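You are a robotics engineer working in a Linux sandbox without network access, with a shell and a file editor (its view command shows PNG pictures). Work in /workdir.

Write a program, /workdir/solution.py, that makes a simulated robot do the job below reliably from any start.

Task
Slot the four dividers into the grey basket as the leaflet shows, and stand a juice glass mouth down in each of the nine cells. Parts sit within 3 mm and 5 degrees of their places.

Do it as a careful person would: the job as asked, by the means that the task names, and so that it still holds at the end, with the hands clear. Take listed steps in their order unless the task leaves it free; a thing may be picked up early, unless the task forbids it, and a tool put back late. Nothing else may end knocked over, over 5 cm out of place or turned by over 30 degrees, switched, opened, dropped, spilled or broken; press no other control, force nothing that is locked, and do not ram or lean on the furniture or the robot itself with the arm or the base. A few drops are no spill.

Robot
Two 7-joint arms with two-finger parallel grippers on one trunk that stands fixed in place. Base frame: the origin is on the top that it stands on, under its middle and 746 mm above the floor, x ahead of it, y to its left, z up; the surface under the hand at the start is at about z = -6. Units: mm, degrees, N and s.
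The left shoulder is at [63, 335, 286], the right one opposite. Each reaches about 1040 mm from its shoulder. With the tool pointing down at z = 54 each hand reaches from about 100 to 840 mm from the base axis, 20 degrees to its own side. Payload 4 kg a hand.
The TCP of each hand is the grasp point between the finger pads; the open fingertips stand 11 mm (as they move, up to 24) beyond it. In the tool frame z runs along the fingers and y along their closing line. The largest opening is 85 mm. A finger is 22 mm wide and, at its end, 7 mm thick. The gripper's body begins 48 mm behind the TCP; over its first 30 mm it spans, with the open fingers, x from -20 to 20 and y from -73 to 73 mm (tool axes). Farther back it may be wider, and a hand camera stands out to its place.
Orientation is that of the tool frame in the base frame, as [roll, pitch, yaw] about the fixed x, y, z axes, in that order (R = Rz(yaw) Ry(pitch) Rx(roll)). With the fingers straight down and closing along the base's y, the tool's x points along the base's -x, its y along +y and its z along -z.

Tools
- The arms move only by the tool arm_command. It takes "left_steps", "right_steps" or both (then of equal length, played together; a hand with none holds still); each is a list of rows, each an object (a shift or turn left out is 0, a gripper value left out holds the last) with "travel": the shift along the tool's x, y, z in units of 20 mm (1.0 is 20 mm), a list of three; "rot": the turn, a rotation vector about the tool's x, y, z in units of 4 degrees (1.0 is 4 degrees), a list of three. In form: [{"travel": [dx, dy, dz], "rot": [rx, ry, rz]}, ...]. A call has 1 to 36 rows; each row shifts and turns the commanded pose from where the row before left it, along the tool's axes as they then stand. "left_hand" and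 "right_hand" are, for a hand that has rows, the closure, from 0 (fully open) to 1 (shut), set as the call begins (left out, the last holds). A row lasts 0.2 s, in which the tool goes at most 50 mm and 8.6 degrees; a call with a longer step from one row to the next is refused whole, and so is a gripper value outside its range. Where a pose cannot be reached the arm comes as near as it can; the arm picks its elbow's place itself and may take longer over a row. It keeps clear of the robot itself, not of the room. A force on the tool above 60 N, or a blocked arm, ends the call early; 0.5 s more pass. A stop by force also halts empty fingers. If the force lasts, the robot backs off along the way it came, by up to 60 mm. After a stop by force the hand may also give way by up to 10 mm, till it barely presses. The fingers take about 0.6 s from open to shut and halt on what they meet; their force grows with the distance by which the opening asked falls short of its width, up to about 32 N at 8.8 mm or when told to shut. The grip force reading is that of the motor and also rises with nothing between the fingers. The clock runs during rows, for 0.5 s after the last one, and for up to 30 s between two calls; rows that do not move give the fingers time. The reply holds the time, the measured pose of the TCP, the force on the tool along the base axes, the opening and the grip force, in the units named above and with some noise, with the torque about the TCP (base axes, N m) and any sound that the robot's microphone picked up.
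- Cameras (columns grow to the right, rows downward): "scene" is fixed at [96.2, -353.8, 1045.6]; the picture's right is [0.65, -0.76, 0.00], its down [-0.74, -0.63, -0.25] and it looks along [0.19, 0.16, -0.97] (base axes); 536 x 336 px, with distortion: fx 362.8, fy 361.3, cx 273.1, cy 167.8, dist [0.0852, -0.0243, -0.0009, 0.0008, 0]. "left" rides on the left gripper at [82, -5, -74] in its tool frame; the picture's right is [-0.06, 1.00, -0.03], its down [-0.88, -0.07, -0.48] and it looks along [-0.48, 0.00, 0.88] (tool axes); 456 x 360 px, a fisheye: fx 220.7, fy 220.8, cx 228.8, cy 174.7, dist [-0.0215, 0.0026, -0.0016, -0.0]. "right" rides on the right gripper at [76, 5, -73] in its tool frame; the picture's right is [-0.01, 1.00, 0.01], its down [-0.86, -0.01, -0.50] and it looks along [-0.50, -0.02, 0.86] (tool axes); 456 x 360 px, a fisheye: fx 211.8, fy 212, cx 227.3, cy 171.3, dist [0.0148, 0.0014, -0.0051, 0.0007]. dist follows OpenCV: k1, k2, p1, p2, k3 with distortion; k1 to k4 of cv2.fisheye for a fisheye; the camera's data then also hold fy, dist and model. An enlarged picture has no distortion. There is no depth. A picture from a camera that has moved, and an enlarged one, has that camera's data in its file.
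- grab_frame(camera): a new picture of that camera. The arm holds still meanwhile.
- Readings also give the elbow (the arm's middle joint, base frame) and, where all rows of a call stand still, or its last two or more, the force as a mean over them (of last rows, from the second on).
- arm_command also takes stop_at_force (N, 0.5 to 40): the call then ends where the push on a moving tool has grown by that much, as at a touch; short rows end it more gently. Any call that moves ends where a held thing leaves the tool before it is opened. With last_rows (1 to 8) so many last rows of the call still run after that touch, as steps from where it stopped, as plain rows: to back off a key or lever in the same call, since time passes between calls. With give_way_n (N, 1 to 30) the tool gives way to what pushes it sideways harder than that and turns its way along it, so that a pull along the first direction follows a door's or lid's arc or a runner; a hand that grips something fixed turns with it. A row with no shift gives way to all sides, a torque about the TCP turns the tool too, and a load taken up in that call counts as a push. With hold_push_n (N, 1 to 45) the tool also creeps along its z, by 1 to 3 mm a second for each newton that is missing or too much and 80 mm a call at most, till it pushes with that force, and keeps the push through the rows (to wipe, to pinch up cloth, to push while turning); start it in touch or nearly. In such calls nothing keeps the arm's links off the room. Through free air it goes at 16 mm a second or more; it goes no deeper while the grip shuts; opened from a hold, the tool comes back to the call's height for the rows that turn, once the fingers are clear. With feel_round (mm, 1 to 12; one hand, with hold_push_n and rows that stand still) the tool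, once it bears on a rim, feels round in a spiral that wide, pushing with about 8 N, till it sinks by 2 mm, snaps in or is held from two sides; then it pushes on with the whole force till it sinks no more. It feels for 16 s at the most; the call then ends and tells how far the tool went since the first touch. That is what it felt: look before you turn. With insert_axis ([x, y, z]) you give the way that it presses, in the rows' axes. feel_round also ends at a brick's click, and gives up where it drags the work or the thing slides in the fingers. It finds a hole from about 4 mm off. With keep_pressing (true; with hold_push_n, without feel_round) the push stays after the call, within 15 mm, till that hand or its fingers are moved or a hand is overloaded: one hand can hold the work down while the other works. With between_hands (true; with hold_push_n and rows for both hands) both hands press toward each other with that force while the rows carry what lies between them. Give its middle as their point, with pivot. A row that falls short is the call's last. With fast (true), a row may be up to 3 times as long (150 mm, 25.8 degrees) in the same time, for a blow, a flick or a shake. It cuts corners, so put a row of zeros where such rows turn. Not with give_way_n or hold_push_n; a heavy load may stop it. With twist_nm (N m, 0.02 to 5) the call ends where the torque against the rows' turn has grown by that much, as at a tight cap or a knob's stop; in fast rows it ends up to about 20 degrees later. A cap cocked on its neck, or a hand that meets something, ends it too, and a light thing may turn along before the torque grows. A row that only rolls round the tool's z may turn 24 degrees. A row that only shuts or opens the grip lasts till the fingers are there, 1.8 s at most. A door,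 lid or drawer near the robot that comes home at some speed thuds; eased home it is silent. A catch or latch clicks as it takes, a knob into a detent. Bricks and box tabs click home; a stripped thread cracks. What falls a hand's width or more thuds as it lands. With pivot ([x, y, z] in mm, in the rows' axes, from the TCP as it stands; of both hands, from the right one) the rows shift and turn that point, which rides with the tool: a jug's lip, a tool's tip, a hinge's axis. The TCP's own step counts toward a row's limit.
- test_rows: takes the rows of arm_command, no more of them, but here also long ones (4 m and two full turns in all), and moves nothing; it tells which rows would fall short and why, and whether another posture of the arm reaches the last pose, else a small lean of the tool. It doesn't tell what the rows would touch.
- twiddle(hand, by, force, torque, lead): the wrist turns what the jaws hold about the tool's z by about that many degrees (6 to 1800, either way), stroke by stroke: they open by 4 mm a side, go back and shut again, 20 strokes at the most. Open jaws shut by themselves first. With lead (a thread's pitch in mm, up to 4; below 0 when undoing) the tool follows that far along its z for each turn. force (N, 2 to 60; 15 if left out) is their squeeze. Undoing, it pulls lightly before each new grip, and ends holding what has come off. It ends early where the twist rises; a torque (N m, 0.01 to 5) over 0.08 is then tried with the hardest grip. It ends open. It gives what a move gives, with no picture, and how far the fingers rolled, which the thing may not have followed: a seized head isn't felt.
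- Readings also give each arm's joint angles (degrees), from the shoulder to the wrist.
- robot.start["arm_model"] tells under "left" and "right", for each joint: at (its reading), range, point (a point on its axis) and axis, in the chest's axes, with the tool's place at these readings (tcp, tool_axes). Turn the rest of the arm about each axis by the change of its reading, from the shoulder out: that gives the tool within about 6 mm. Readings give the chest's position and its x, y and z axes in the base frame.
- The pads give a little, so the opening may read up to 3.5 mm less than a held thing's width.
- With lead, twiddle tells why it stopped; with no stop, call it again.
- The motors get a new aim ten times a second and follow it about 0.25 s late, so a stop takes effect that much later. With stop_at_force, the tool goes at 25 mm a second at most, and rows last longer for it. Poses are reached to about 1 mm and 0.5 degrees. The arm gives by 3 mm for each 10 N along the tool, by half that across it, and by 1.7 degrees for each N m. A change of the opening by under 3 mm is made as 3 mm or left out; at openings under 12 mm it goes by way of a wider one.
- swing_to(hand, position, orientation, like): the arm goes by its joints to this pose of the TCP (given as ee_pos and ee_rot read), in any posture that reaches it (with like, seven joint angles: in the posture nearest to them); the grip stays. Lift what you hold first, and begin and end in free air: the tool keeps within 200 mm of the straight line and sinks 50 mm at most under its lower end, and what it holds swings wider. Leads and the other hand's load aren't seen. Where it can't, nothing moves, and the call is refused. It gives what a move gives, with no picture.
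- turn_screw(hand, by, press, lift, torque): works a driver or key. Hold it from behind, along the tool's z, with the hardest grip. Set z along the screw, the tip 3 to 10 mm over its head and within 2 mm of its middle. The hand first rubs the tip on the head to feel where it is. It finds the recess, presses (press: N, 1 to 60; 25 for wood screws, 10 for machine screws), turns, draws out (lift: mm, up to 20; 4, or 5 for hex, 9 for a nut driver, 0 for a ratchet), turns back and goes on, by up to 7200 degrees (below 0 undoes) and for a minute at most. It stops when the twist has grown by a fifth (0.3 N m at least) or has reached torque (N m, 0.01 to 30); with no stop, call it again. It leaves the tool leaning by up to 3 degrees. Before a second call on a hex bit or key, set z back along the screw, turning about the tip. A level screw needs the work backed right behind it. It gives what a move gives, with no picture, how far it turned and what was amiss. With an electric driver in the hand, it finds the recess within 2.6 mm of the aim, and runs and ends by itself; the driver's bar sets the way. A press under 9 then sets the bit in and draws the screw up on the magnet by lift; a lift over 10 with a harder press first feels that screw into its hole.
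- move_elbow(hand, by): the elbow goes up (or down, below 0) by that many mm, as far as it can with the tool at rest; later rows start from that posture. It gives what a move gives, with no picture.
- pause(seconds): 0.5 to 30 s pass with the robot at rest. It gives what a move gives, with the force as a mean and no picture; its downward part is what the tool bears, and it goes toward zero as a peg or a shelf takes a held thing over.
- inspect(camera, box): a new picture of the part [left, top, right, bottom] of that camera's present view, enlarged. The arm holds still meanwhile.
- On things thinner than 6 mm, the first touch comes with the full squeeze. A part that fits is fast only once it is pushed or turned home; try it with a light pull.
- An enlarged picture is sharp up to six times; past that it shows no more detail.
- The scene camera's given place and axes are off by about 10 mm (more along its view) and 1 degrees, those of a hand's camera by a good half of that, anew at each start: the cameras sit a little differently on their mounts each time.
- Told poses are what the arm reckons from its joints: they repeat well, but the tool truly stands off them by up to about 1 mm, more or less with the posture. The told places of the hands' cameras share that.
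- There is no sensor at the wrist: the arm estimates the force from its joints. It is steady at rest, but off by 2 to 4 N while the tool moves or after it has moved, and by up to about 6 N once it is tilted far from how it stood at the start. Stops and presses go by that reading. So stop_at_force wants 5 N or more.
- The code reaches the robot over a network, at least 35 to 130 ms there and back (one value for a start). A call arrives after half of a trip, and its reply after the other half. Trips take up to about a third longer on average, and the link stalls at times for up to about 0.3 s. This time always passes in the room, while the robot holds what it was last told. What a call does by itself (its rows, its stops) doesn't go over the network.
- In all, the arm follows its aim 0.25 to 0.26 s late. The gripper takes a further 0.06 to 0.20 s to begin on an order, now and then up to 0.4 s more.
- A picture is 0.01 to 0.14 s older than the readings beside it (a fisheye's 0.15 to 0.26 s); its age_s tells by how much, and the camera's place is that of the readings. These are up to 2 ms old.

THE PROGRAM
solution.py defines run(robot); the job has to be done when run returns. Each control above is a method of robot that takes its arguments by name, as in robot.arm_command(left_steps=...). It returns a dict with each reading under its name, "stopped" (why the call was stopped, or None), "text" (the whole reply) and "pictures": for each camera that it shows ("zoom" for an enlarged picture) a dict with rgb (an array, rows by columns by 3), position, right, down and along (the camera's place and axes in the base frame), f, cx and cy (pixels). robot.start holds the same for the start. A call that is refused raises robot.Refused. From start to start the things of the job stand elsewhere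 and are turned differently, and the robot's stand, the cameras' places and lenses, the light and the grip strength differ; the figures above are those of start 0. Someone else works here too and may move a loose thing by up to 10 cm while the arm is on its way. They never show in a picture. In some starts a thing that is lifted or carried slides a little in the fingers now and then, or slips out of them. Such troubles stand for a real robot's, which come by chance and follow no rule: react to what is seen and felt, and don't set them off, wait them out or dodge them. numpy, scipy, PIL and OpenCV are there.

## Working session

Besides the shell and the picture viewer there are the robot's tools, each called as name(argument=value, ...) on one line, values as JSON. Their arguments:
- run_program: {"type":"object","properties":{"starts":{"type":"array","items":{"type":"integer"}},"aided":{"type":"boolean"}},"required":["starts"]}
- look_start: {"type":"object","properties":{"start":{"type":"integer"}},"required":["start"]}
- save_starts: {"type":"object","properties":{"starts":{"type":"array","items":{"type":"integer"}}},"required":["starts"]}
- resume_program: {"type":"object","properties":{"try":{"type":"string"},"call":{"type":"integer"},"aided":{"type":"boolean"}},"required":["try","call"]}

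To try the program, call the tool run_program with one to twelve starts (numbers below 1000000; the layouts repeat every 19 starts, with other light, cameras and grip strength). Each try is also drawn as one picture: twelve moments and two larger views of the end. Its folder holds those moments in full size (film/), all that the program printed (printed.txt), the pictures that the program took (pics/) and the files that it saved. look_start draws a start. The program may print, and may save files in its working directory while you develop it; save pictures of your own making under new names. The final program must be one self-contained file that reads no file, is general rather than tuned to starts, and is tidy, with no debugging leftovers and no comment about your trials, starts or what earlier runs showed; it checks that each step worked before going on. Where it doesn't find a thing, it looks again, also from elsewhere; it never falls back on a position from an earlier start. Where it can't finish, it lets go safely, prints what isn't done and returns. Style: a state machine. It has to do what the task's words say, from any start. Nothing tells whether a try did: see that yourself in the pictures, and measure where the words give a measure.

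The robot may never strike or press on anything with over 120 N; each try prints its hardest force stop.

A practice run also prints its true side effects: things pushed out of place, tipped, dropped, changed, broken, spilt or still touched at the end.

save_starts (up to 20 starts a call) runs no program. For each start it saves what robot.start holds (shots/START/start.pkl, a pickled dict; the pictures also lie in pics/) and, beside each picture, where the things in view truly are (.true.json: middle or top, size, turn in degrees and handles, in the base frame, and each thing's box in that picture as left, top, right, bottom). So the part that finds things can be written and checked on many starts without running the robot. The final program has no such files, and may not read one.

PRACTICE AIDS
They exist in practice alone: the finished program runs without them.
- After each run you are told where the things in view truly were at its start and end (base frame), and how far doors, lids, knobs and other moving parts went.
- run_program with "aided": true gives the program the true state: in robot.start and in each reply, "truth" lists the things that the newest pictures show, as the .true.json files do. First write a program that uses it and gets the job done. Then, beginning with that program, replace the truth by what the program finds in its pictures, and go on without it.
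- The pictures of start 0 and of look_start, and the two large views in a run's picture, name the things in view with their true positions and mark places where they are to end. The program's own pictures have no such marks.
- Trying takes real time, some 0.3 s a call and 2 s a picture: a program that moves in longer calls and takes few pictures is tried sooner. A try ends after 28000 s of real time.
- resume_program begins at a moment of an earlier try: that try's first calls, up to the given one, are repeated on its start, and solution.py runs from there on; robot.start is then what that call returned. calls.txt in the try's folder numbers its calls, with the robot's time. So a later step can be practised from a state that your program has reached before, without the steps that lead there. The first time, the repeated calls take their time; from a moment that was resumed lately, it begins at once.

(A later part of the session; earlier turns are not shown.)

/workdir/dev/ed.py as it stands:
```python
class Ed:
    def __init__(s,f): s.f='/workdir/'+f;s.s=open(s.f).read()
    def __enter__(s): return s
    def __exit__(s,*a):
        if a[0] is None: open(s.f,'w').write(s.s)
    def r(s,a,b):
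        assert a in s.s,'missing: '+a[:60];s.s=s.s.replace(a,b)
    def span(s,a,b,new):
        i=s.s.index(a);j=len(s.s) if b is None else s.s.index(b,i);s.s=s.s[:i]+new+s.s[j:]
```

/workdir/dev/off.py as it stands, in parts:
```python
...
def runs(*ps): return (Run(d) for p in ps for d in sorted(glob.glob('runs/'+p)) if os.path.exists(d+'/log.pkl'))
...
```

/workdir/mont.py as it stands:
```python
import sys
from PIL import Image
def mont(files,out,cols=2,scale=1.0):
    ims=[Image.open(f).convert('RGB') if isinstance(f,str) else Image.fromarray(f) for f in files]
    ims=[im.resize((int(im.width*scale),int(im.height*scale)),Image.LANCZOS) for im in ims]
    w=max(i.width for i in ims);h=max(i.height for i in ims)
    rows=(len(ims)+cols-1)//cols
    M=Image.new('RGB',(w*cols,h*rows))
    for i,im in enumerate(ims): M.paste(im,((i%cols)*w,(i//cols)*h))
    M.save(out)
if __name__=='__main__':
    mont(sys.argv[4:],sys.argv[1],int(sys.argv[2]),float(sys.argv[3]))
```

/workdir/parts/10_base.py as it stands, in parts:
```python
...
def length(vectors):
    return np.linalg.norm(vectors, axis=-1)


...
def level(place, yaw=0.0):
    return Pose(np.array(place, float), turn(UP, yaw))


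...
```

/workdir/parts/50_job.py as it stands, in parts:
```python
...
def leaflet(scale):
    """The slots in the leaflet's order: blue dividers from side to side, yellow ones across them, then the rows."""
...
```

run_program(starts=[21,22,24,28,36,27], aided=true)

```text
start 21: the program ran to its end; ended at 989 s after 572 calls; force stops 0; side effects: none; picture: runs/012_start21/film.png
truly, at the start (base frame, mm): glass basket middle [282.0, -260.0, 17.0], turned -101.0 degrees; long divider middle [386.0, -542.0, 18.0], turned -99.0 degrees; long divider middle [299.0, -533.0, 18.0], turned -94.0 degrees; cross divider middle [234.0, -518.0, 18.0], turned -97.0 degrees; cross divider middle [160.0, -507.0, 18.0], turned -97.0 degrees; juice glass middle [289.0, 11.0, 35.0], turned 102.0 degrees; juice glass middle [305.0, 80.0, 35.0], turned -136.0 degrees; juice glass middle [304.0, 185.0, 35.0], turned -49.0 degrees; juice glass middle [378.0, -5.0, 35.0], turned -43.0 degrees; juice glass middle [387.0, 93.0, 35.0], turned -34.0 degrees; juice glass middle [401.0, 162.0, 35.0], turned 153.0 degrees; juice glass middle [455.0, -2.0, 35.0], turned 19.0 degrees; juice glass middle [446.0, 59.0, 35.0], turned -162.0 degrees; juice glass middle [469.0, 133.0, 35.0], turned 32.0 degrees; draining tray middle [380.0, 80.0, -3.0], turned 81.0 degrees; glass basket leaflet middle [606.0, -321.0, 123.0], turned -97.0 degrees
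truly, at the end (base frame, mm): 
redo redo Done: all dividers and glasses are in their places.

start 22: the program ran to its end; ended at 1075 s after 662 calls; force stops 0; side effects: none; picture: runs/012_start22/film.png
truly, at the start (base frame, mm): glass basket middle [354.0, -45.0, 18.0], turned -94.0 degrees; long divider middle [276.0, 223.0, 19.0], turned 88.0 degrees; long divider middle [357.0, 206.0, 19.0], turned 92.0 degrees; cross divider middle [408.0, 219.0, 19.0], turned 88.0 degrees; cross divider middle [474.0, 217.0, 19.0], turned 88.0 degrees; juice glass middle [453.0, -284.0, 35.0], turned -109.0 degrees; juice glass middle [479.0, -372.0, 35.0], turned -131.0 degrees; juice glass middle [490.0, -454.0, 35.0], turned -42.0 degrees; juice glass middle [388.0, -269.0, 35.0], turned -71.0 degrees; juice glass middle [396.0, -353.0, 35.0], turned 91.0 degrees; juice glass middle [425.0, -429.0, 35.0], turned 80.0 degrees; juice glass middle [275.0, -274.0, 35.0], turned -4.0 degrees; juice glass middle [294.0, -352.0, 35.0], turned 44.0 degrees; juice glass middle [298.0, -476.0, 35.0], turned 134.0 degrees; glass basket leaflet middle [668.0, -105.0, 123.0], turned -83.0 degrees; draining tray middle [395.0, -364.0, -1.0], turned -83.0 degrees
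truly, at the end (base frame, mm): 
redo redo redo redo Done: all dividers and glasses are in their places.

start 24: the program ran to its end; ended at 968 s after 537 calls; force stops 0; side effects: none; picture: runs/012_start24/film.png
truly, at the start (base frame, mm): glass basket middle [264.0, -64.0, 26.0], turned -97.0 degrees; long divider middle [228.0, 252.0, 27.0], turned -70.0 degrees; long divider middle [295.0, 255.0, 27.0], turned 87.0 degrees; cross divider middle [367.0, 251.0, 27.0], turned 87.0 degrees; cross divider middle [440.0, 247.0, 27.0], turned 87.0 degrees; juice glass middle [405.0, -269.0, 44.0], turned 121.0 degrees; juice glass middle [394.0, -344.0, 44.0], turned 144.0 degrees; juice glass middle [362.0, -407.0, 44.0], turned 65.0 degrees; juice glass middle [315.0, -232.0, 44.0], turned -9.0 degrees; juice glass middle [291.0, -299.0, 44.0], turned 38.0 degrees; juice glass middle [263.0, -390.0, 44.0], turned 140.0 degrees; juice glass middle [231.0, -224.0, 44.0], turned 92.0 degrees; juice glass middle [181.0, -298.0, 44.0], turned -176.0 degrees; juice glass middle [171.0, -390.0, 44.0], turned 39.0 degrees; glass basket leaflet middle [629.0, -117.0, 124.0], turned -104.0 degrees; divider tray middle [331.0, 253.0, 8.0], turned -93.0 degrees
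truly, at the end (base frame, mm): 
doubt redo Done: all dividers and glasses are in their places.

start 28: the program ran to its end; ended at 1398 s after 715 calls; force stops 0; side effects: none; picture: runs/012_start28/film.png
truly, at the start (base frame, mm): glass basket middle [324.0, -47.0, 25.0], turned -96.0 degrees; long divider middle [177.0, 232.0, 26.0], turned 90.0 degrees; long divider middle [265.0, 210.0, 26.0], turned 91.0 degrees; cross divider middle [322.0, 232.0, 26.0], turned 90.0 degrees; cross divider middle [406.0, 241.0, 26.0], turned 89.0 degrees; juice glass middle [390.0, -242.0, 42.0], turned 106.0 degrees; juice glass middle [396.0, -319.0, 42.0], turned 142.0 degrees; juice glass middle [365.0, -400.0, 42.0], turned -24.0 degrees; juice glass middle [278.0, -236.0, 42.0], turned -41.0 degrees; juice glass middle [294.0, -299.0, 42.0], turned -130.0 degrees; juice glass middle [281.0, -407.0, 42.0], turned 38.0 degrees; juice glass middle [213.0, -238.0, 42.0], turned -7.0 degrees; juice glass middle [177.0, -310.0, 42.0], turned 95.0 degrees; juice glass middle [190.0, -421.0, 42.0], turned 77.0 degrees; draining tray middle [291.0, -322.0, 3.0], turned -89.0 degrees; glass basket leaflet middle [610.0, -79.0, 119.0], turned -92.0 degrees
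truly, at the end (base frame, mm): glass basket middle [324.0, -47.0, 25.0], turned -96.0 degrees; long divider middle [291.0, -44.0, 28.0], turned -96.0 degrees; long divider middle [356.0, -50.0, 28.0], turned 84.0 degrees; cross divider middle [327.0, -14.0, 28.0], turned -6.0 degrees; cross divider middle [320.0, -80.0, 28.0], turned -6.0 degrees; juice glass middle [388.0, -54.0, 45.0], turned 145.0 degrees; juice glass middle [383.0, -119.0, 45.0], turned -179.0 degrees; juice glass middle [396.0, -273.0, 25.0], turned -14.0 degrees; juice glass middle [324.0, -47.0, 45.0], turned 65.0 degrees; juice glass middle [395.0, 12.0, 45.0], turned -90.0 degrees; juice glass middle [317.0, -112.0, 45.0], turned 144.0 degrees; juice glass middle [329.0, 19.0, 45.0], turned 54.0 degrees; juice glass middle [258.0, -40.0, 45.0], turned 156.0 degrees; juice glass middle [251.0, -106.0, 45.0], turned 140.0 degrees; divider tray middle [286.0, 232.0, 7.0], turned -90.0 degrees; draining tray middle [291.0, -322.0, 3.0], turned -89.0 degrees
jam jam call 186 insert: the near long divider does not go in
redo call 385 grasp: the fingers do not hold the juice glass
call 649 confirm: the juice glass is not where it was
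Not done: near left glass

start 36: the program ran to its end; ended at 1064 s after 610 calls; force stops 0; side effects: none; picture: runs/012_start36/film.png
truly, at the start (base frame, mm): glass basket middle [334.0, -70.0, 24.0], turned -100.0 degrees; long divider middle [406.0, -380.0, 25.0], turned 61.0 degrees; long divider middle [334.0, -387.0, 25.0], turned 92.0 degrees; cross divider middle [251.0, -370.0, 25.0], turned 101.0 degrees; cross divider middle [161.0, -372.0, 25.0], turned -99.0 degrees; juice glass middle [428.0, 274.0, 42.0], turned 2.0 degrees; juice glass middle [411.0, 209.0, 42.0], turned 89.0 degrees; juice glass middle [423.0, 114.0, 42.0], turned 153.0 degrees; juice glass middle [336.0, 300.0, 42.0], turned -160.0 degrees; juice glass middle [340.0, 198.0, 42.0], turned -115.0 degrees; juice glass middle [327.0, 129.0, 42.0], turned -43.0 degrees; juice glass middle [233.0, 316.0, 42.0], turned 30.0 degrees; juice glass middle [232.0, 219.0, 42.0], turned 87.0 degrees; juice glass middle [248.0, 102.0, 42.0], turned -56.0 degrees; glass basket leaflet middle [615.0, -50.0, 122.0], turned -98.0 degrees; divider tray middle [297.0, -383.0, 6.0], turned 84.0 degrees
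truly, at the end (base frame, mm): 
call 344 grasp: the fingers met something beside the juice glass
call 447 carry: stopped in row 5 (left hand): the held thing left the tool; the commanded pose is now the measured one
Done: all dividers and glasses are in their places.

start 27: the program ran to its end; ended at 1170 s after 673 calls; force stops 0; side effects: none; picture: runs/012_start27/film.png
truly, at the start (base frame, mm): glass basket middle [328.0, -62.0, 24.0], turned -97.0 degrees; long divider middle [230.0, 305.0, 25.0], turned 73.0 degrees; long divider middle [294.0, 281.0, 25.0], turned 77.0 degrees; cross divider middle [370.0, 262.0, 25.0], turned 73.0 degrees; cross divider middle [452.0, 232.0, 25.0], turned 72.0 degrees; juice glass middle [376.0, -261.0, 42.0], turned -177.0 degrees; juice glass middle [388.0, -340.0, 42.0], turned -124.0 degrees; juice glass middle [381.0, -413.0, 42.0], turned 160.0 degrees; juice glass middle [295.0, -261.0, 42.0], turned 10.0 degrees; juice glass middle [280.0, -351.0, 42.0], turned -136.0 degrees; juice glass middle [271.0, -417.0, 42.0], turned -5.0 degrees; juice glass middle [217.0, -260.0, 42.0], turned -64.0 degrees; juice glass middle [181.0, -329.0, 42.0], turned 138.0 degrees; juice glass middle [198.0, -436.0, 42.0], turned 138.0 degrees; glass basket leaflet middle [611.0, -47.0, 119.0], turned -97.0 degrees; draining tray middle [296.0, -341.0, 2.0], turned -89.0 degrees
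truly, at the end (base frame, mm): 
redo jam jam call 253 insert: the right cross divider does not go in
redo call 396 grasp: the fingers do not hold the juice glass
redo Done: all dividers and glasses are in their places.
```

```bash
cd /workdir && cat > dev/chk.py <<'EOF'
# final truth against the slots
from off import *
for r in runs(*sys.argv[1:]):
    T=max((l['truth'] for l in r.L[::-1][:8] if l['truth']),key=len,default=None)
    if not T: print(r.name,'no truth');continue
    b=[t for t in T if t['name']=='glass basket']
    if not b: print(r.name,'no basket');continue
    b=b[0];s=b['size'][0]/200
    B=level([*b['centre'][:2],b['foot_top_z'][1]],r.M[-1]['basket'].yaw)
    D=[t for t in T if 'divider' in t['name'] and 'tray' not in t['name'] and length(np.array(t['centre'])-b['centre'])<40]
    if len(D)==4: B=level([*np.mean([t['centre'] for t in D+[b,b]],0)[:2],B.p[2]],B.yaw)
    out=[];worst=0
    for sl in leaflet(s):
        P=B@sl.pose;C=[t for t in T if t['name']==sl.kind.name]
        if not C: out.append('-');continue
        t=min(C,key=lambda t:length(np.array(t['centre'][:2])-P.p[:2]));e=(np.array([*t['centre'][:2],t['foot_top_z'][0]-b['foot_top_z'][0]-6*s])-[*P.p[:2],0])
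        out.append('%.1f'%length(e)+('' if t['tilt'] in(0,180) else '/t%d'%t['tilt']));worst=max(worst,length(e))
    print(r.name,'OK  ' if worst<3 else 'FAIL',*out)
EOF
python3 dev/chk.py '012*'; grep -h "CAL" runs/012*/trace.txt | cut -c1-150;  for s in 21 22 24 27 28 36; do echo == $s; grep -E "# (TROUBLE|JAM|DOUBT|REDO)" runs/012_start$s/trace.txt | cut -c1-140; done
```

```text
012_21 no truth
012_22 no truth
012_24 no truth
012_27 no truth
012_28 FAIL 0.5 0.3 0.6 0.4 0.5 1.2 0.6 0.5 0.4 1.3 0.8 0.6 64.5
012_36 no truth
   # CAL scale 0.993 fit 0.97 [0.99] err [ 1.1  0.1 -2. ] -0.1 [ 4.1 -3.   6.6 -0.  -0.2 -0. ] [ 3.4  6.8  3.7 -0.7 -0.2  0.3] trays [ 250.  -530.   -
   # CAL scale 0.943 fit 1.00 [0.945] err [ 0.   1.1 -0.7] -0.5 [ 3.3  0.8 -7.7  0.   0.5  1.2] [ 1.8  6.2 -6.7 -0.2 -0.3 -0.2] trays [ 380.  -340.   
   # CAL scale 1.039 fit 0.96 [1.04] err [-0.2  0.3 -0.2] -0.4 [-3.3 -1.  -5.4 -0.   0.1 -0.2] [ 0.6  1.2 -5.4  0.5  0.3  0. ] trays [ 280.  -320.    
   # CAL scale 1.055 fit 0.96 [1.05] err [ 0.2 -0.3 -1.7] 0.3 [-1.7 -8.4 -4.6 -0.5  0.1 -0.1] [ 4.6  1.3  8.6 -0.8 -0.6  0.1] trays [ 290.  -320.    -
   # CAL scale 1.037 fit 0.97 [1.035] err [-0.3 -0.1 -1. ] 0.3 [ 3.2 -1.8 -8.5  0.  -0.  -0.2] [  1.6  -3.7 -12.6  -0.7   0.2  -0. ] trays [ 280. -300
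   # CAL scale 1.050 fit 0.97 [1.05] err [-0.5 -0.6  0.1] 0.3 [ 5.9  3.6 -0.2 -0.4  0.2 -0. ] [ 0.6 -2.  -5.9  0.   0.4 -0.2] trays [ 250.  -390.    -
== 21
   # REDO ['right cross divider']
   # REDO ['right cross divider']
== 22
   # REDO ['near right glass']
   # REDO ['near right glass']
   # REDO ['near right glass']
   # REDO ['near right glass']
== 24
   # DOUBT near centre glass
   # REDO ['near centre glass']
== 27
   # REDO ['far long divider']
   # JAM right_cross_divider [-0.2 -0.1 49.5]
   # JAM right_cross_divider [ 0.9  0.  52.2]
   # TROUBLE insert the right cross divider does not go in high 37.7
   # REDO ['right cross divider']
   # TROUBLE grasp the fingers do not hold the juice glass high -3.4
   # REDO ['far left glass']
== 28
   # JAM near_long_divider [-0.7 -0.2 50.5]
   # JAM near_long_divider [ 0.   0.4 41.4]
   # TROUBLE insert the near long divider does not go in high 44.6
   # REDO ['near long divider']
   # TROUBLE grasp the fingers do not hold the juice glass high -3.1
   # TROUBLE confirm the juice glass is not where it was high 79.8
== 36
   # TROUBLE grasp the fingers met something beside the juice glass high 21.3
   # TROUBLE carry stopped in row 5 (left hand): the held thing left the tool; the commanded pose is now the measured one high 110.4
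```

```bash
cd /workdir && python3 - <<'EOF'
import sys;sys.path+=['dev']
from off import *
r=next(runs('012_start21'))
print([(l['tag'],l['zoom'],len(l['truth'] or [])) for l in r.L[-12:]])
print([(l['tag'],l['zoom'],len(l['truth'] or [])) for l in r.L[:6]])
r=next(runs('012_start28'))
print([(l['tag'],l['zoom'],len(l['truth'] or [])) for l in r.L[-6:]])
EOF
tail -5 runs/012_start21/trace.txt | cut -c1-200
```

```text
[('align', False, 16), ('align', True, 16), ('align', True, 16), ('verify', False, 0), ('verify', True, 0), ('verify', True, 0), ('inspect', False, 0), ('inspect', True, 0), ('inspect', False, 0), ('inspect', True, 0), ('leaflet', False, 0), ('leaflet', True, 0)]
[('survey', False, 16), ('survey', False, 15), ('calibrate', False, 16), ('calibrate', True, 16), ('calibrate', False, 16), ('calibrate', True, 16)]
[('search', False, 16), ('search', True, 16), ('search', False, 16), ('search', True, 16), ('leaflet', False, 16), ('leaflet', True, 16)]
568 swing left t 983.6 [280.6  40.  214.5] [179.9 -25.  -89.9] F [-2.1  0.5  0.5] w 85.3 dq 3.0 [ 33   5  -3 127 -34  38  79] [ 95 314 705]
569 swing left t 987.8 [ 229.5 -259.5  260.2] [ 180.    20.1 -179.9] F [ 0.  -0.6 -0.5] w 85.3 dq 1.0 [ 76  44 -19  56  33  83  86] [137  52 592]
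570 arm_c left t 988.5 [ 229.9 -259.2  259.8] [ 180.    20.1 -179.9] F [-0.2 -0.5 -0.5] w 85.3 T [ 6 14  3]
571 pic 186
572 pic 187
```

View /workdir/runs/012_start21/film.png

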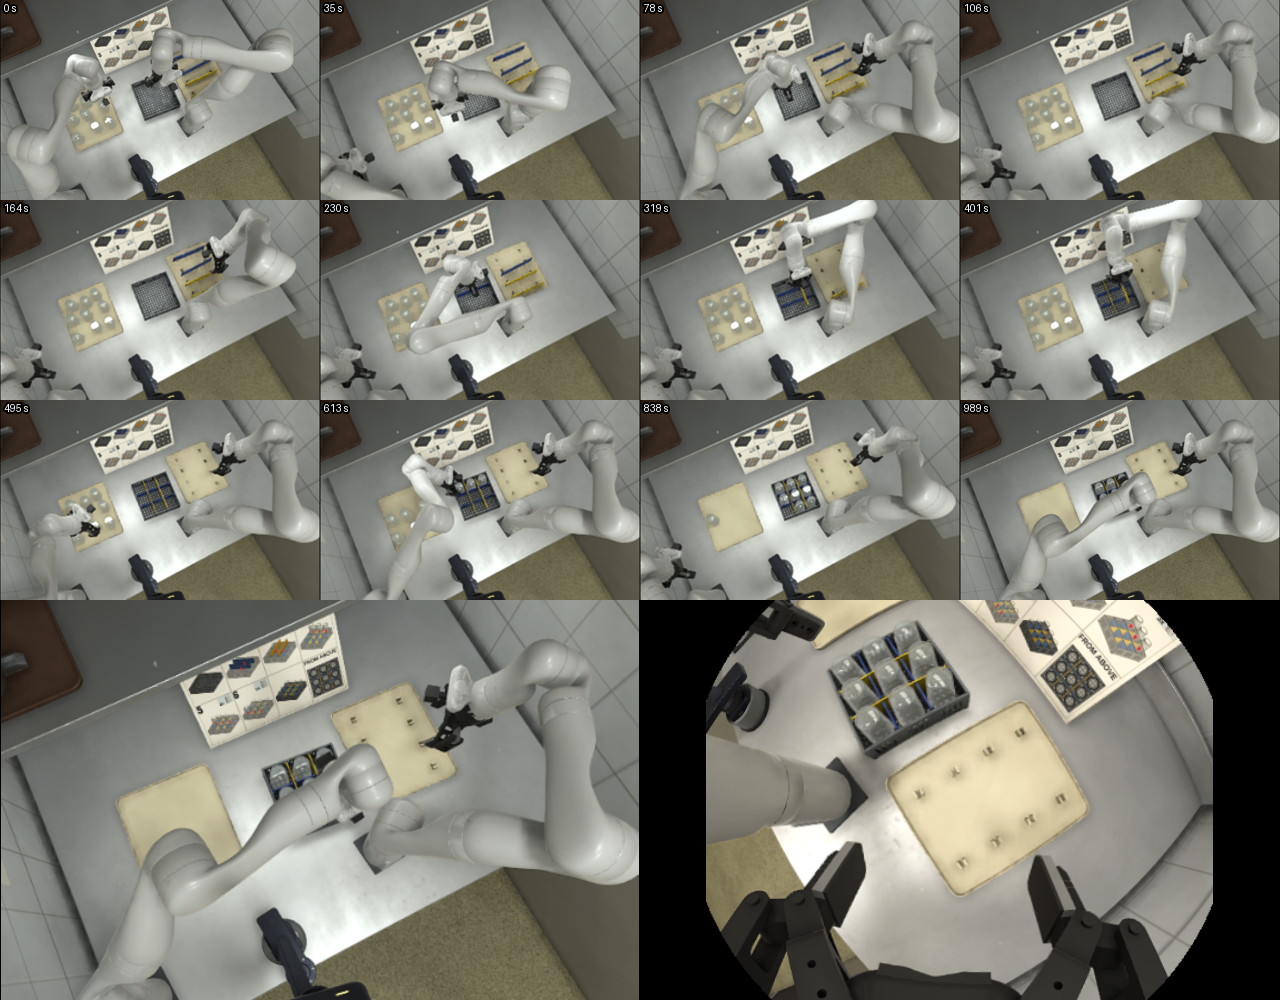

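```bash
cd /workdir && PYTHONPATH=dev python3 - <<'EOF'
from ed import Ed
with Ed('dev/chk.py') as e:
    e.r("max((l['truth'] for l in r.L[::-1][:8] if l['truth']),key=len,default=None)","max([l['truth'] for l in r.L[::-1] if l['truth']][:3],key=len,default=None)")
EOF
python3 dev/chk.py '010*' '012*'; for t in "confirm long" "confirm cross" "confirm juice" "align basket" "align long" "align cross" "align juice" "verify basket" "verify long" "verify cross" "verify juice" "inspect basket" "inspect long" "inspect cross" "inspect juice"; do set -- $t; echo "== $t"; for s in 21 22 24 27 28 36; do grep "MATCH $1 [a-z_]* $2" runs/012_start$s/trace.txt | grep err | sed 's/.*fit //;s/shown [0-9.]* err//;s/[][]//g' | awk -v s=$s '{n++;if(n==1||$1<m)m=$1;for(i=2;i<=4;i++){a[i]+=$i;if($i*$i>b[i]*b[i])b[i]=$i}}END{if(n)printf "%s f%.2f x%.1f/%.1f y%.1f/%.1f z%.1f/%.1f | ",s,m,a[2]/n,b[2],a[3]/n,b[3],a[4]/n,b[4]}'; done; echo; done
```

```text
010_20 OK   0.8 0.4 0.6 0.3 1.0 0.8 2.7 1.4 2.3 2.2 1.6 1.6 1.7
010_22 FAIL 1.2 0.9 12.4/t11 12.5/t11 1.0 1.0 1.0 1.5 2.9 2.3 61.1 57.9 59.8
012_21 FAIL 0.5 0.2 0.6 0.8 0.2 0.4 0.7 0.6 0.3 0.7 1.3 0.2 78.1
012_22 FAIL 0.7 0.8 0.9 0.8 1.3 0.8 0.9 1.0 0.7 0.9 74.3 0.7 1.1
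012_24 FAIL 0.4 0.6 0.4 0.7 1.3 2.3 0.9 0.8 0.3 0.9 1.0 0.7 79.8
012_27 FAIL 0.9 0.7 0.9 0.8 0.8 0.9 82.7 0.9 1.4 1.1 1.1 1.8 2.3
012_28 FAIL 0.5 0.3 0.6 0.4 0.5 1.2 0.6 0.5 0.4 1.3 0.8 0.6 64.5
012_36 FAIL 0.4 1.0 0.4 0.8 0.9 0.7 0.9 0.7 0.5 0.5 0.3 0.4 80.7
== confirm long
21 f0.72 x-0.2/-0.2 y-0.7/-1.0 z0.0/0.3 | 22 f0.68 x0.7/0.8 y1.3/1.6 z0.2/0.4 | 24 f0.72 x-0.1/-0.4 y1.3/1.6 z0.7/0.7 | 27 f0.83 x-1.6/-2.1 y-0.0/1.3 z0.0/0.9 | 28 f0.73 x0.3/0.7 y0.1/0.5 z0.0/0.1 | 36 f0.70 x-0.2/-0.6 y-0.2/-0.2 z0.6/0.7 | 
== confirm cross
21 f0.98 x0.4/0.6 y-0.6/-1.2 z-0.2/-0.4 | 22 f0.81 x0.3/0.4 y1.3/1.4 z0.0/0.3 | 24 f0.93 x-1.0/-1.1 y1.3/1.4 z0.6/0.7 | 27 f0.79 x-0.8/-1.0 y0.3/1.0 z0.2/1.2 | 28 f0.76 x0.4/0.7 y-0.1/-0.4 z0.0/0.3 | 36 f0.98 x-0.2/-0.2 y0.1/0.3 z0.6/0.8 | 
== confirm juice
21 f0.81 x-0.1/0.7 y0.2/1.2 z-2.6/-3.0 | 22 f0.79 x-0.8/-1.4 y0.5/1.6 z-1.5/-2.3 | 24 f0.82 x-0.0/0.7 y0.1/1.0 z-0.8/-1.6 | 27 f0.93 x-2.0/-3.1 y-0.4/-1.4 z-4.9/-5.5 | 28 f0.42 x0.7/7.5 y0.1/1.7 z-0.3/22.1 | 36 f0.83 x0.1/0.6 y0.1/0.4 z-1.7/-2.3 | 
== align basket
21 f0.67 x0.1/-0.8 y0.0/-1.1 z-1.5/-2.1 | 22 f0.67 x0.4/0.9 y0.2/-3.6 z-0.4/-0.7 | 24 f0.64 x-0.4/-1.5 y-0.0/-5.6 z0.2/2.3 | 27 f0.75 x-0.8/-2.2 y0.8/2.4 z-1.3/-2.1 | 28 f0.77 x-0.5/-0.7 y-0.0/-0.4 z-0.8/-1.4 | 36 f0.92 x-0.4/-0.6 y-0.4/-0.8 z0.1/0.4 | 
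== align long
21 f0.96 x1.1/1.5 y-0.4/-0.8 z-2.8/-2.9 | 22 f0.81 x-0.2/-0.4 y0.6/0.7 z1.1/1.4 | 24 f0.78 x0.3/0.3 y1.4/1.4 z0.5/0.7 | 27 f0.91 x-1.7/-2.0 y-0.3/-0.8 z1.1/1.7 | 28 f0.66 x-1.0/-2.7 y-0.7/-1.0 z0.0/-3.3 | 36 f0.80 x-0.7/-0.9 y-0.2/-0.4 z0.4/0.6 | 
== align cross
21 f1.00 x1.1/1.3 y-0.3/-0.8 z-1.0/-1.8 | 22 f1.00 x0.3/0.7 y0.8/0.9 z0.9/1.7 | 24 f1.00 x-0.5/-0.6 y0.8/0.8 z-0.0/-0.6 | 27 f0.75 x-0.8/-1.6 y0.0/-0.6 z0.7/2.7 | 28 f0.66 x0.2/0.3 y-0.2/-0.5 z-1.1/-1.1 | 36 f0.98 x-0.1/-0.5 y0.2/0.3 z-2.4/-4.9 | 
== align juice
21 f0.75 x0.3/1.3 y0.6/1.4 z-2.4/-3.1 | 22 f0.81 x-0.8/-1.8 y1.0/2.0 z-1.4/-2.8 | 24 f0.78 x0.4/1.2 y0.6/2.0 z-2.6/-11.8 | 27 f0.64 x-1.6/-4.8 y-0.6/-1.7 z-3.6/-9.4 | 28 f0.83 x0.3/0.8 y-0.1/-0.4 z-2.6/-4.0 | 36 f0.76 x-0.1/-0.6 y-0.0/0.5 z-2.1/-3.1 | 
== verify basket
21 f0.70 x0.2/-0.8 y0.1/-1.0 z-1.3/-2.1 | 22 f0.79 x0.4/1.0 y0.7/-3.8 z-0.4/-0.7 | 24 f0.78 x-0.4/-1.7 y0.4/1.3 z-0.0/-0.5 | 27 f0.81 x-0.9/-2.1 y1.2/2.5 z-1.2/-2.2 | 28 f0.88 x-0.4/-0.9 y0.1/0.5 z-0.7/-0.9 | 36 f0.91 x-0.3/0.9 y-0.5/-0.8 z0.2/1.6 | 
== verify long
21 f0.86 x-0.1/-0.5 y0.8/1.7 z0.2/0.4 | 22 f0.80 x0.7/1.0 y1.0/1.2 z0.4/0.5 | 24 f0.90 x-0.2/-0.4 y1.2/1.3 z1.1/1.2 | 27 f0.92 x0.8/1.9 y1.0/1.4 z0.0/0.7 | 28 f0.87 x0.0/0.6 y-0.2/-0.4 z0.3/0.4 | 36 f0.87 x0.3/0.5 y0.4/0.7 z0.9/0.9 | 
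== verify cross
21 f0.98 x0.1/-0.3 y0.4/0.7 z-0.1/-0.1 | 22 f0.69 x0.4/0.4 y1.2/1.6 z0.6/0.7 | 24 f0.89 x-0.7/-0.8 y0.6/0.9 z0.9/0.9 | 27 f0.98 x-0.5/-0.7 y-0.4/-0.7 z-0.1/-0.3 | 28 f0.68 x-0.1/-0.2 y0.2/0.6 z0.0/0.0 | 36 f0.72 x-0.3/-0.5 y0.3/0.5 z0.7/0.8 | 
== verify juice
21 f0.73 x0.7/1.0 y0.2/0.8 z-2.4/-2.8 | 22 f0.78 x0.4/1.1 y1.2/1.9 z-0.5/-0.9 | 24 f0.86 x-0.2/-1.8 y0.1/0.8 z-0.7/-1.5 | 27 f0.86 x-1.7/-2.4 y0.9/1.7 z-3.7/-4.6 | 28 f0.88 x0.1/0.7 y0.3/0.8 z-2.2/-2.6 | 36 f0.70 x-0.1/-0.4 y0.2/0.5 z-1.1/-1.4 | 
== inspect basket
21 f0.90 x0.2/0.7 y0.1/0.5 z-1.8/-1.9 | 22 f0.96 x0.0/0.1 y1.2/1.8 z-0.4/-0.5 | 24 f0.84 x-0.7/-1.4 y0.7/1.3 z0.0/-0.3 | 27 f0.96 x-0.7/-1.5 y0.7/2.1 z-1.6/-2.1 | 28 f0.93 x-0.4/-0.6 y0.0/0.0 z-1.1/-1.1 | 36 f0.98 x-0.4/-0.5 y-0.4/-0.5 z-0.1/-0.1 | 
== inspect long
21 f0.92 x0.7/1.0 y0.6/1.5 z-0.7/-1.1 | 22 f0.70 x0.5/0.6 y0.4/0.7 z2.7/3.0 | 24 f0.89 x0.1/0.1 y1.2/1.4 z2.9/3.5 | 27 f0.70 x2.0/2.3 y2.4/3.0 z0.3/1.8 | 28 f0.00 x-0.2/-0.2 y26.3/66.8 z3.7/20.9 | 36 f0.88 x0.2/0.5 y0.2/0.7 z1.2/1.2 | 
== inspect cross
21 f0.51 x0.6/1.9 y0.6/1.0 z1.9/2.6 | 22 f0.84 x-0.1/-0.2 y1.1/1.8 z-0.2/-0.3 | 24 f0.86 x-0.5/-0.7 y0.8/0.9 z0.6/1.1 | 27 f0.00 x-2.0/-3.4 y-120.6/-360.5 z5.1/22.9 | 28 f0.49 x-0.8/-1.1 y0.0/0.6 z0.6/0.6 | 36 f0.77 x-0.5/-0.5 y0.2/0.2 z0.8/0.8 | 
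== inspect juice
22 f0.66 x-0.1/-0.9 y1.5/2.5 z-0.3/1.7 | 24 f0.66 x-0.1/-0.5 y-0.0/-0.5 z-0.5/-1.0 | 
```

```bash
cd /workdir && cat dev/mv.py; awk '$1==376,$1==392' runs/012_start28/trace.txt | cut -c1-170; python3 - <<'EOF'
import sys;sys.path+=['dev']
from off import *
for r in runs('012_start2[78]','012_start36'):
    prev=None
    for i,l in enumerate(r.L):
        T=[(tuple(t['centre']),t['tilt']) for t in l['truth'] or [] if t['name']=='juice glass']
        if len(T)<9: continue
        if prev and l['tag'] in('search','confirm') :
            ch=[(a,b) for a,b in zip(prev,T) if length(np.subtract(a[0],b[0]))>3]
            if ch: print(r.name,i,l['n'],l['tag'],ch)
        prev=T
EOF
```

```text
from off import *
for r in runs(*sys.argv[1:]):
    seen={};B=None
    for i,l in enumerate(r.L):
        for t in l['truth'] or []:
            c=np.array(t['centre']);S=seen.setdefault(t['name'],[])
            if t['name']=='glass basket': B=c
            if t['foot_top_z'][0]<6 and B is not None and (length(c-B)>125 or 'basket' in t['name']) and all(length(c-s)>8 for s in S):
                if len(S)>={'juice glass':9,'long divider':2,'cross divider':2}.get(t['name'],1): print(r.name,t['name'],i,l['tag'],c,t['tilt'],'hand',l['read'][l['side']+'_ee_pos'],'prev',r.L[i-1]['tag'],r.L[i-1]['read'][l['side']+'_ee_pos'])
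                S.append(c)
376 swing right t 726.9 [ 200.1 -519.9  289.6] [179.9  -0.1 134.8] F [0.7 0.1 2.3] w 85.3 dq 5.0 [-135   33 -117  116   30   82  143] [-109 -481  641]
377 swing left t 731.4 [ 363.8 -398.1  214.1] [179.6 -34.  -44.6] F [ 0.7  0.9 -0.2] w 85.3 dq 1.0 [ 73  51   0  53  20  47 -39] [159  18 550]
378 test_rows left every row is in reach
   # PLAN left [ 364.6 -399.3   82.9] -45 lean 34 [-1.7  0.  -2.8]
   # STATE confirm far left glass cpu 236
379 arm_c left t 732.5 [ 363.3 -398.2  186.8] [-180.   -34.1  -45.2] F [0.4 1.3 0.5] w 85.3 T [-12  25 -25]
380 arm_c left t 733.2 [ 363.1 -398.1  186.8] [180. -34. -45.] F [0.4 1.6 1.1] w 85.3 T [-14  25 -31]
381 pic 114
382 pic 115
   # MATCH confirm confirm juice_glass d [ 0.4 -0.  -1.8] [0. 0. 0.] fit 0.86 shown 1.0 err [-0.4  0.2 -2.9] 0.0
   # STATE grasp far left glass cpu 236
383 arm_c left t 734.9 [ 363.6 -398.6  114.4] [-180.   -34.1  -45.1] F [-0.3  1.1  1.1] w 59.9 T [-11  10 -19]
384 arm_c left t 736.9 [ 363.5 -397.8   78.5] [-180.   -34.   -45.1] F [0.3 0.6 0.2] w 59.9 T [ 5 19  0]
385 arm_c left t 738.4 [ 363.7 -398.3   78.9] [-180.  -34.  -45.] F [-0.4 -0.3  0. ] w 0.0 T [9 7 3]
   # TROUBLE grasp the fingers do not hold the juice glass high -3.1
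   # STATE recover far left glass cpu 236
386 arm_c left t 740.0 [ 363.7 -398.3   78.9] [-180.   -34.   -45.1] F [-0.4 -0.2  0. ] w 57.5 T [ 7 10  1]
387 arm_c left t 742.1 [ 363.4 -398.   186.3] [179.9 -34.  -45. ] F [-0.4  1.   0.9] w 57.5 T [ -6  20 -12]
388 arm_c left t 743.5 [ 363.4 -398.   186. ] [179.9 -34.  -45. ] F [-0.4  1.5  0.7] w 85.3 T [-13  19 -15]
   # STATE search far left glass cpu 236
389 swing left t 750.1 [199.7  40.1 290.5] [179.9 -24.9 -44.9] F [0.6 1.4 0.8] w 85.3 dq 0.0 [ 29 -14 -35 124   0  44 -21] [-30 388 693]
390 swing left t 752.5 [200.  319.8 289.6] [179.8   0.3  45. ] F [-0.2  1.4  1.1] w 85.3 dq 1.0 [  5 -23   1 127   0  76 -49] [-104  350  673]
391 swing right t 755.8 [ 275.  -419.1  219.6] [179.9 -20.1  45. ] F [0.4 1.1 2.2] w 85.3 dq 7.0 [-146   12 -105  131  -10   51   93] [ -17 -366  698]
392 arm_c right t 756.6 [ 275.1 -419.1  219.7] [179.9 -20.2  45.1] F [0.7 1.4 2.2] w 85.3 T [-27  22   7]
012_27 122 404 search [(((381.0, -413.0, 42.0), 180), ((393.0, -354.0, 42.0), 180))]
012_28 116 393 search [(((365.0, -400.0, 42.0), 180), ((396.0, -273.0, 25.0), 86))]
012_36 88 351 search [(((423.0, 114.0, 42.0), 180), ((393.0, 124.0, 42.0), 180))]
```

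```bash
cd /workdir && awk '/STATE approach near long/,/STATE choose right cross/' runs/012_start28/trace.txt | grep -E "MATCH|PLAN|JAM|SEAT|stopped" | cut -c1-135 | head -24; echo; awk '/STATE inspect near long/,/STATE approach left cross/' runs/012_start27/trace.txt | grep -E "MATCH|PLAN|JAM|SEAT|stopped" | cut -c1-135 | head -40
```

```text
   # PLAN left [175.6 232.4  49.7] 90 lean 24 [-3.4  0.   2.4]
   # MATCH confirm confirm long_divider d [-0.1 -1.7  1.4] [0.  0.  0.2] fit 1.00 shown 0.6 err [ 0.3 -0.3  0.1] -0.0
   # MATCH align see_basket basket d [-0.4 -0.8 -0.5] [ 0.  0. -0.] fit 0.96 shown 0.7 err [-0.6 -0.4 -1. ] 0.3
   # MATCH align align long_divider d [ 0.6 -0.3  7. ] [0. 0. 0.] fit 0.93 shown 0.6 err [-1.7 -1.   2.1] 0.1
172 arm_c left t 413.2 [291.1 -40.6 104.5] [-179.9  -24.4  -95.9] F [0.2 0.  1.6] w 3.2 T [ 13   1 -13] stopped in row 11 (left hand): 
   # JAM near_long_divider [-0.7 -0.2 50.5]
   # MATCH align see_basket basket d [0.  0.1 0. ] [0. 0. 0.] fit 0.95 shown 0.7 err [-0.6 -0.3 -1. ] 0.3
   # MATCH align align long_divider d [ 0.2 -0.2  8.5] [0. 0. 0.] fit 0.91 shown 0.6 err [-1.6 -0.9  1.1] 0.1
179 arm_c left t 420.6 [291.9 -41.3  93.9] [-179.9  -24.3  -95.9] F [ 0.3 -0.6  0.1] w 3.2 T [16 10 -8] stopped in row 14 (left hand): 
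   # JAM near_long_divider [ 0.   0.4 41.4]
   # MATCH align see_basket basket d [-0.   0.2  0.1] [0. 0. 0.] fit 0.95 shown 0.7 err [-0.6 -0.1 -0.9] 0.3
   # MATCH align align long_divider d [ 0.8 -0.  11.4] [0. 0. 0.] fit 0.91 shown 0.6 err [-2.7 -0.8 -3.3] 0.2
186 arm_c left t 427.7 [291.5 -41.4  92.7] [-180.   -24.2  -95.9] F [0.2 0.1 0.4] w 3.2 T [-3 10 -5] stopped in row 13 (left hand): the
190 arm_c left t 447.9 [176.9 230.   72.8] [179.9 -23.8  89.8] F [-0.3 -0.4 -0.9] w 3.2 T [19  0 -6] stopped in row 32 (left hand): the
   # MATCH inspect inspect basket d [ 0.1  0.1 -0.1] [ 0.  0. -0.] fit 0.93 shown 1.9 err [-0.6 -0.  -1.1] 0.3
   # MATCH inspect see_basket basket d [ 0.1  0.1 -0.1] [ 0.  0. -0.] fit 0.93 shown 1.9 err [-0.6 -0.  -1.1] 0.3
   # MATCH inspect inspect long_divider d [ 0.  -0.   0.4] [0.  0.  0.1] fit 0.93 shown 1.8 err [-0.2 -0.2 -0.7] 0.4
   # MATCH inspect inspect long_divider d [ 0.  -0.6  0. ] [0. 0. 0.] fit 0.00 shown 2.0 err [-0.2 65.  -1.1] 0.3
   # MATCH inspect inspect long_divider d [0.  1.2 0. ] [0. 0. 0.] fit 0.00 shown 2.0 err [-0.2 66.8 20.9] 0.3
   # PLAN left [177.  238.9  49.8] 90 lean 24 [-3.4  0.   2.4]
   # MATCH confirm confirm long_divider d [0.7 0.1 1.1] [0. 0. 0.] fit 0.73 shown 0.6 err [ 0.7  0.1 -0. ] -0.3
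   # MATCH align see_basket basket d [-0.1 -0.2  0.5] [0. 0. 0.] fit 0.95 shown 0.7 err [-0.7 -0.2 -0.6] 0.3
   # MATCH align align long_divider d [ 0.2 -0.7  7. ] [0. 0. 0.] fit 0.93 shown 0.6 err [ 0.3  0.  -0.2] 0.5
236 arm_c left t 534.0 [291.6 -41.2  55. ] [-180.   -24.1  -95.6] F [-0.4  1.2  2.5] w 3.2 T [ 1 -5 -2] stopped in row 28 (left hand): 

   # MATCH inspect inspect basket d [-0.7 -0.2 -1.7] [0. 0. 0.] fit 0.98 shown 1.8 err [-1.5  1.8 -2.1] 0.1
   # MATCH inspect see_basket basket d [-0.7 -0.2 -1.7] [0. 0. 0.] fit 0.98 shown 1.8 err [-1.5  1.8 -2.1] 0.1
   # MATCH inspect inspect long_divider d [0.6 0.8 3.9] [0.  0.  0.2] fit 0.89 shown 1.8 err [2.2 3.  1.8] -0.7
   # MATCH inspect inspect long_divider d [-0.7 -0.2  1.8] [ 0.  0. -0.] fit 0.80 shown 2.0 err [ 1.9  2.6 -0.2] 0.1
   # PLAN right [359.3 -63.4  53.8] -97 lean 33 [-4.3  0.   2.1]
   # MATCH confirm confirm long_divider d [ 0.1  1.7 -2.3] [0.  0.  0.1] fit 1.00 shown 0.6 err [-2.1 -1.3 -0.5] -0.6
   # MATCH align see_basket basket d [0.5 0.3 0.5] [0.  0.  0.1] fit 0.98 shown 0.7 err [-0.9  2.  -1.5] 0.3
   # MATCH align align long_divider d [0.4 0.1 8.4] [0. 0. 0.] fit 0.95 shown 0.5 err [-1.5 -0.8  0.6] 0.2
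199 arm_c right t 430.1 [361.2 -59.9  53.7] [179.9 -32.9 -96.7] F [0.4 0.6 2.9] w 3.2 T [  8   1 -16] stopped in row 28 (right hand): t
   # SEAT far_long_divider [0.2 0.3 2.4]
   # MATCH verify see_basket basket d [0.  0.4 0.2] [ 0.   0.  -0.1] fit 1.00 shown 1.0 err [-0.9  2.5 -1.4] 0.2
   # MATCH verify verify long_divider d [-0.8  0.1  0.9] [ 0.  0. -0.] fit 0.94 shown 1.6 err [ 1.8  0.8 -0.4] 0.2
   # MATCH inspect inspect basket d [-0.2 -0.4 -0.6] [ 0.  0. -0.] fit 1.00 shown 1.8 err [-1.1  2.1 -1.9] 0.2
   # MATCH inspect see_basket basket d [-0.2 -0.4 -0.6] [ 0.  0. -0.] fit 1.00 shown 1.8 err [-1.1  2.1 -1.9] 0.2
   # MATCH inspect inspect long_divider d [-0.7  0.7  1.4] [ 0.   0.  -0.1] fit 0.73 shown 2.0 err [ 1.5  1.6 -0.5] 0.1
   # MATCH inspect inspect long_divider d [-0.7 -0.2  1.9] [ 0.   0.  -0.1] fit 0.70 shown 2.0 err [ 2.3  2.3 -0. ] 0.1
   # PLAN right [452.5 230.2  48. ] 72 lean 12 [-1.8  0.   1.8]
   # MATCH confirm confirm cross_divider d [0.6 2.  3.2] [ 0.   0.  -0.2] fit 0.79 shown 0.6 err [-1.   1.   1.2] 0.3
   # MATCH align see_basket basket d [ 1.9 -2.3  1.3] [0.  0.  0.1] fit 0.96 shown 0.8 err [ 0.7 -0.2 -0.7] 0.2
   # MATCH align align cross_divider d [ 0.9 -0.1  2.1] [0. 0. 0.] fit 0.80 shown 0.7 err [-0.8 -0.2  1.4] 0.4
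239 arm_c right t 492.9 [326.2 -95.7 106.8] [180.  -12.3 173.2] F [-0.4 -1.1  2.2] w 3.2 T [  6 -18 -21] stopped in row 12 (right hand)
   # JAM right_cross_divider [-0.2 -0.1 49.5]
   # MATCH align see_basket basket d [-0.2  0.  -0. ] [0. 0. 0.] fit 0.95 shown 0.8 err [ 0.6 -0.2 -0.7] 0.3
   # MATCH align align cross_divider d [0.8 0.  9.2] [0. 0. 0.] fit 0.75 shown 0.7 err [-1.6  0.4  2.7] 0.2
246 arm_c right t 499.4 [325.  -95.7 107.3] [180.  -12.  173.3] F [ 1.7 -1.4  0.5] w 3.2 T [26 39  1] stopped in row 10 (right hand): t
   # JAM right_cross_divider [ 0.9  0.  52.2]
   # MATCH align see_basket basket d [ 0.1 -0.1 -0. ] [ 0.  0. -0.] fit 0.96 shown 0.8 err [ 0.7 -0.3 -0.7] 0.3
   # MATCH align align cross_divider d [1.  0.1 7.4] [0. 0. 0.] fit 0.76 shown 0.7 err [-1.2  0.5  1.7] 0.2
253 arm_c right t 507.1 [326.5 -95.8  92.4] [179.9 -12.3 173.1] F [ 0.6 -0.7  0.7] w 3.2 T [ 23 -12  -7] stopped in row 16 (right hand)
257 arm_c right t 524.7 [451.  231.4  74. ] [-179.9  -11.8   72.2] F [ 0.8  0.  -0.1] w 3.2 T [ 0  9 -3] stopped in row 32 (right hand)
   # MATCH inspect inspect basket d [-0.4 -0.  -0.4] [ 0.  0. -0.] fit 0.97 shown 1.9 err [ 0.3 -0.3 -1.1] 0.3
   # MATCH inspect see_basket basket d [-0.4 -0.  -0.4] [ 0.  0. -0.] fit 0.97 shown 1.9 err [ 0.3 -0.3 -1.1] 0.3
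   # MATCH inspect inspect cross_divider d [0. 0. 0.] [0. 0. 0.] fit 0.00 shown 2.0 err [  -3.4 -360.5    0.9] 10.3
   # MATCH inspect inspect cross_divider d [0. 0. 0.] [0. 0. 0.] fit 0.00 shown 2.0 err [  -3.4 -360.5   22.9] 10.3
   # PLAN left [454.1 239.7  49. ] 72 lean 12 [-1.8  0.   1.8]
   # MATCH confirm confirm cross_divider d [0.5 0.5 0.8] [0. 0. 0.] fit 1.00 shown 0.6 err [-0.7  0.  -0.2] 0.3
   # MATCH align see_basket basket d [-0.4  0.2 -0.2] [0.  0.  0.1] fit 0.98 shown 0.8 err [-0.2 -0.2 -1.3] 0.3
   # MATCH align align cross_divider d [ 0.6 -0.4  6.7] [0. 0. 0.] fit 1.00 shown 0.7 err [-0.1 -0.6 -0.7] 0.2
314 arm_c left t 638.6 [323.4 -95.   53.5] [180.  -11.9  -6.7] F [-1.3 -0.1  1.4] w 3.2 T [-9 -9 27] stopped in row 28 (left hand): the
   # SEAT right_cross_divider [ 0.8 -0.   0.8]
```

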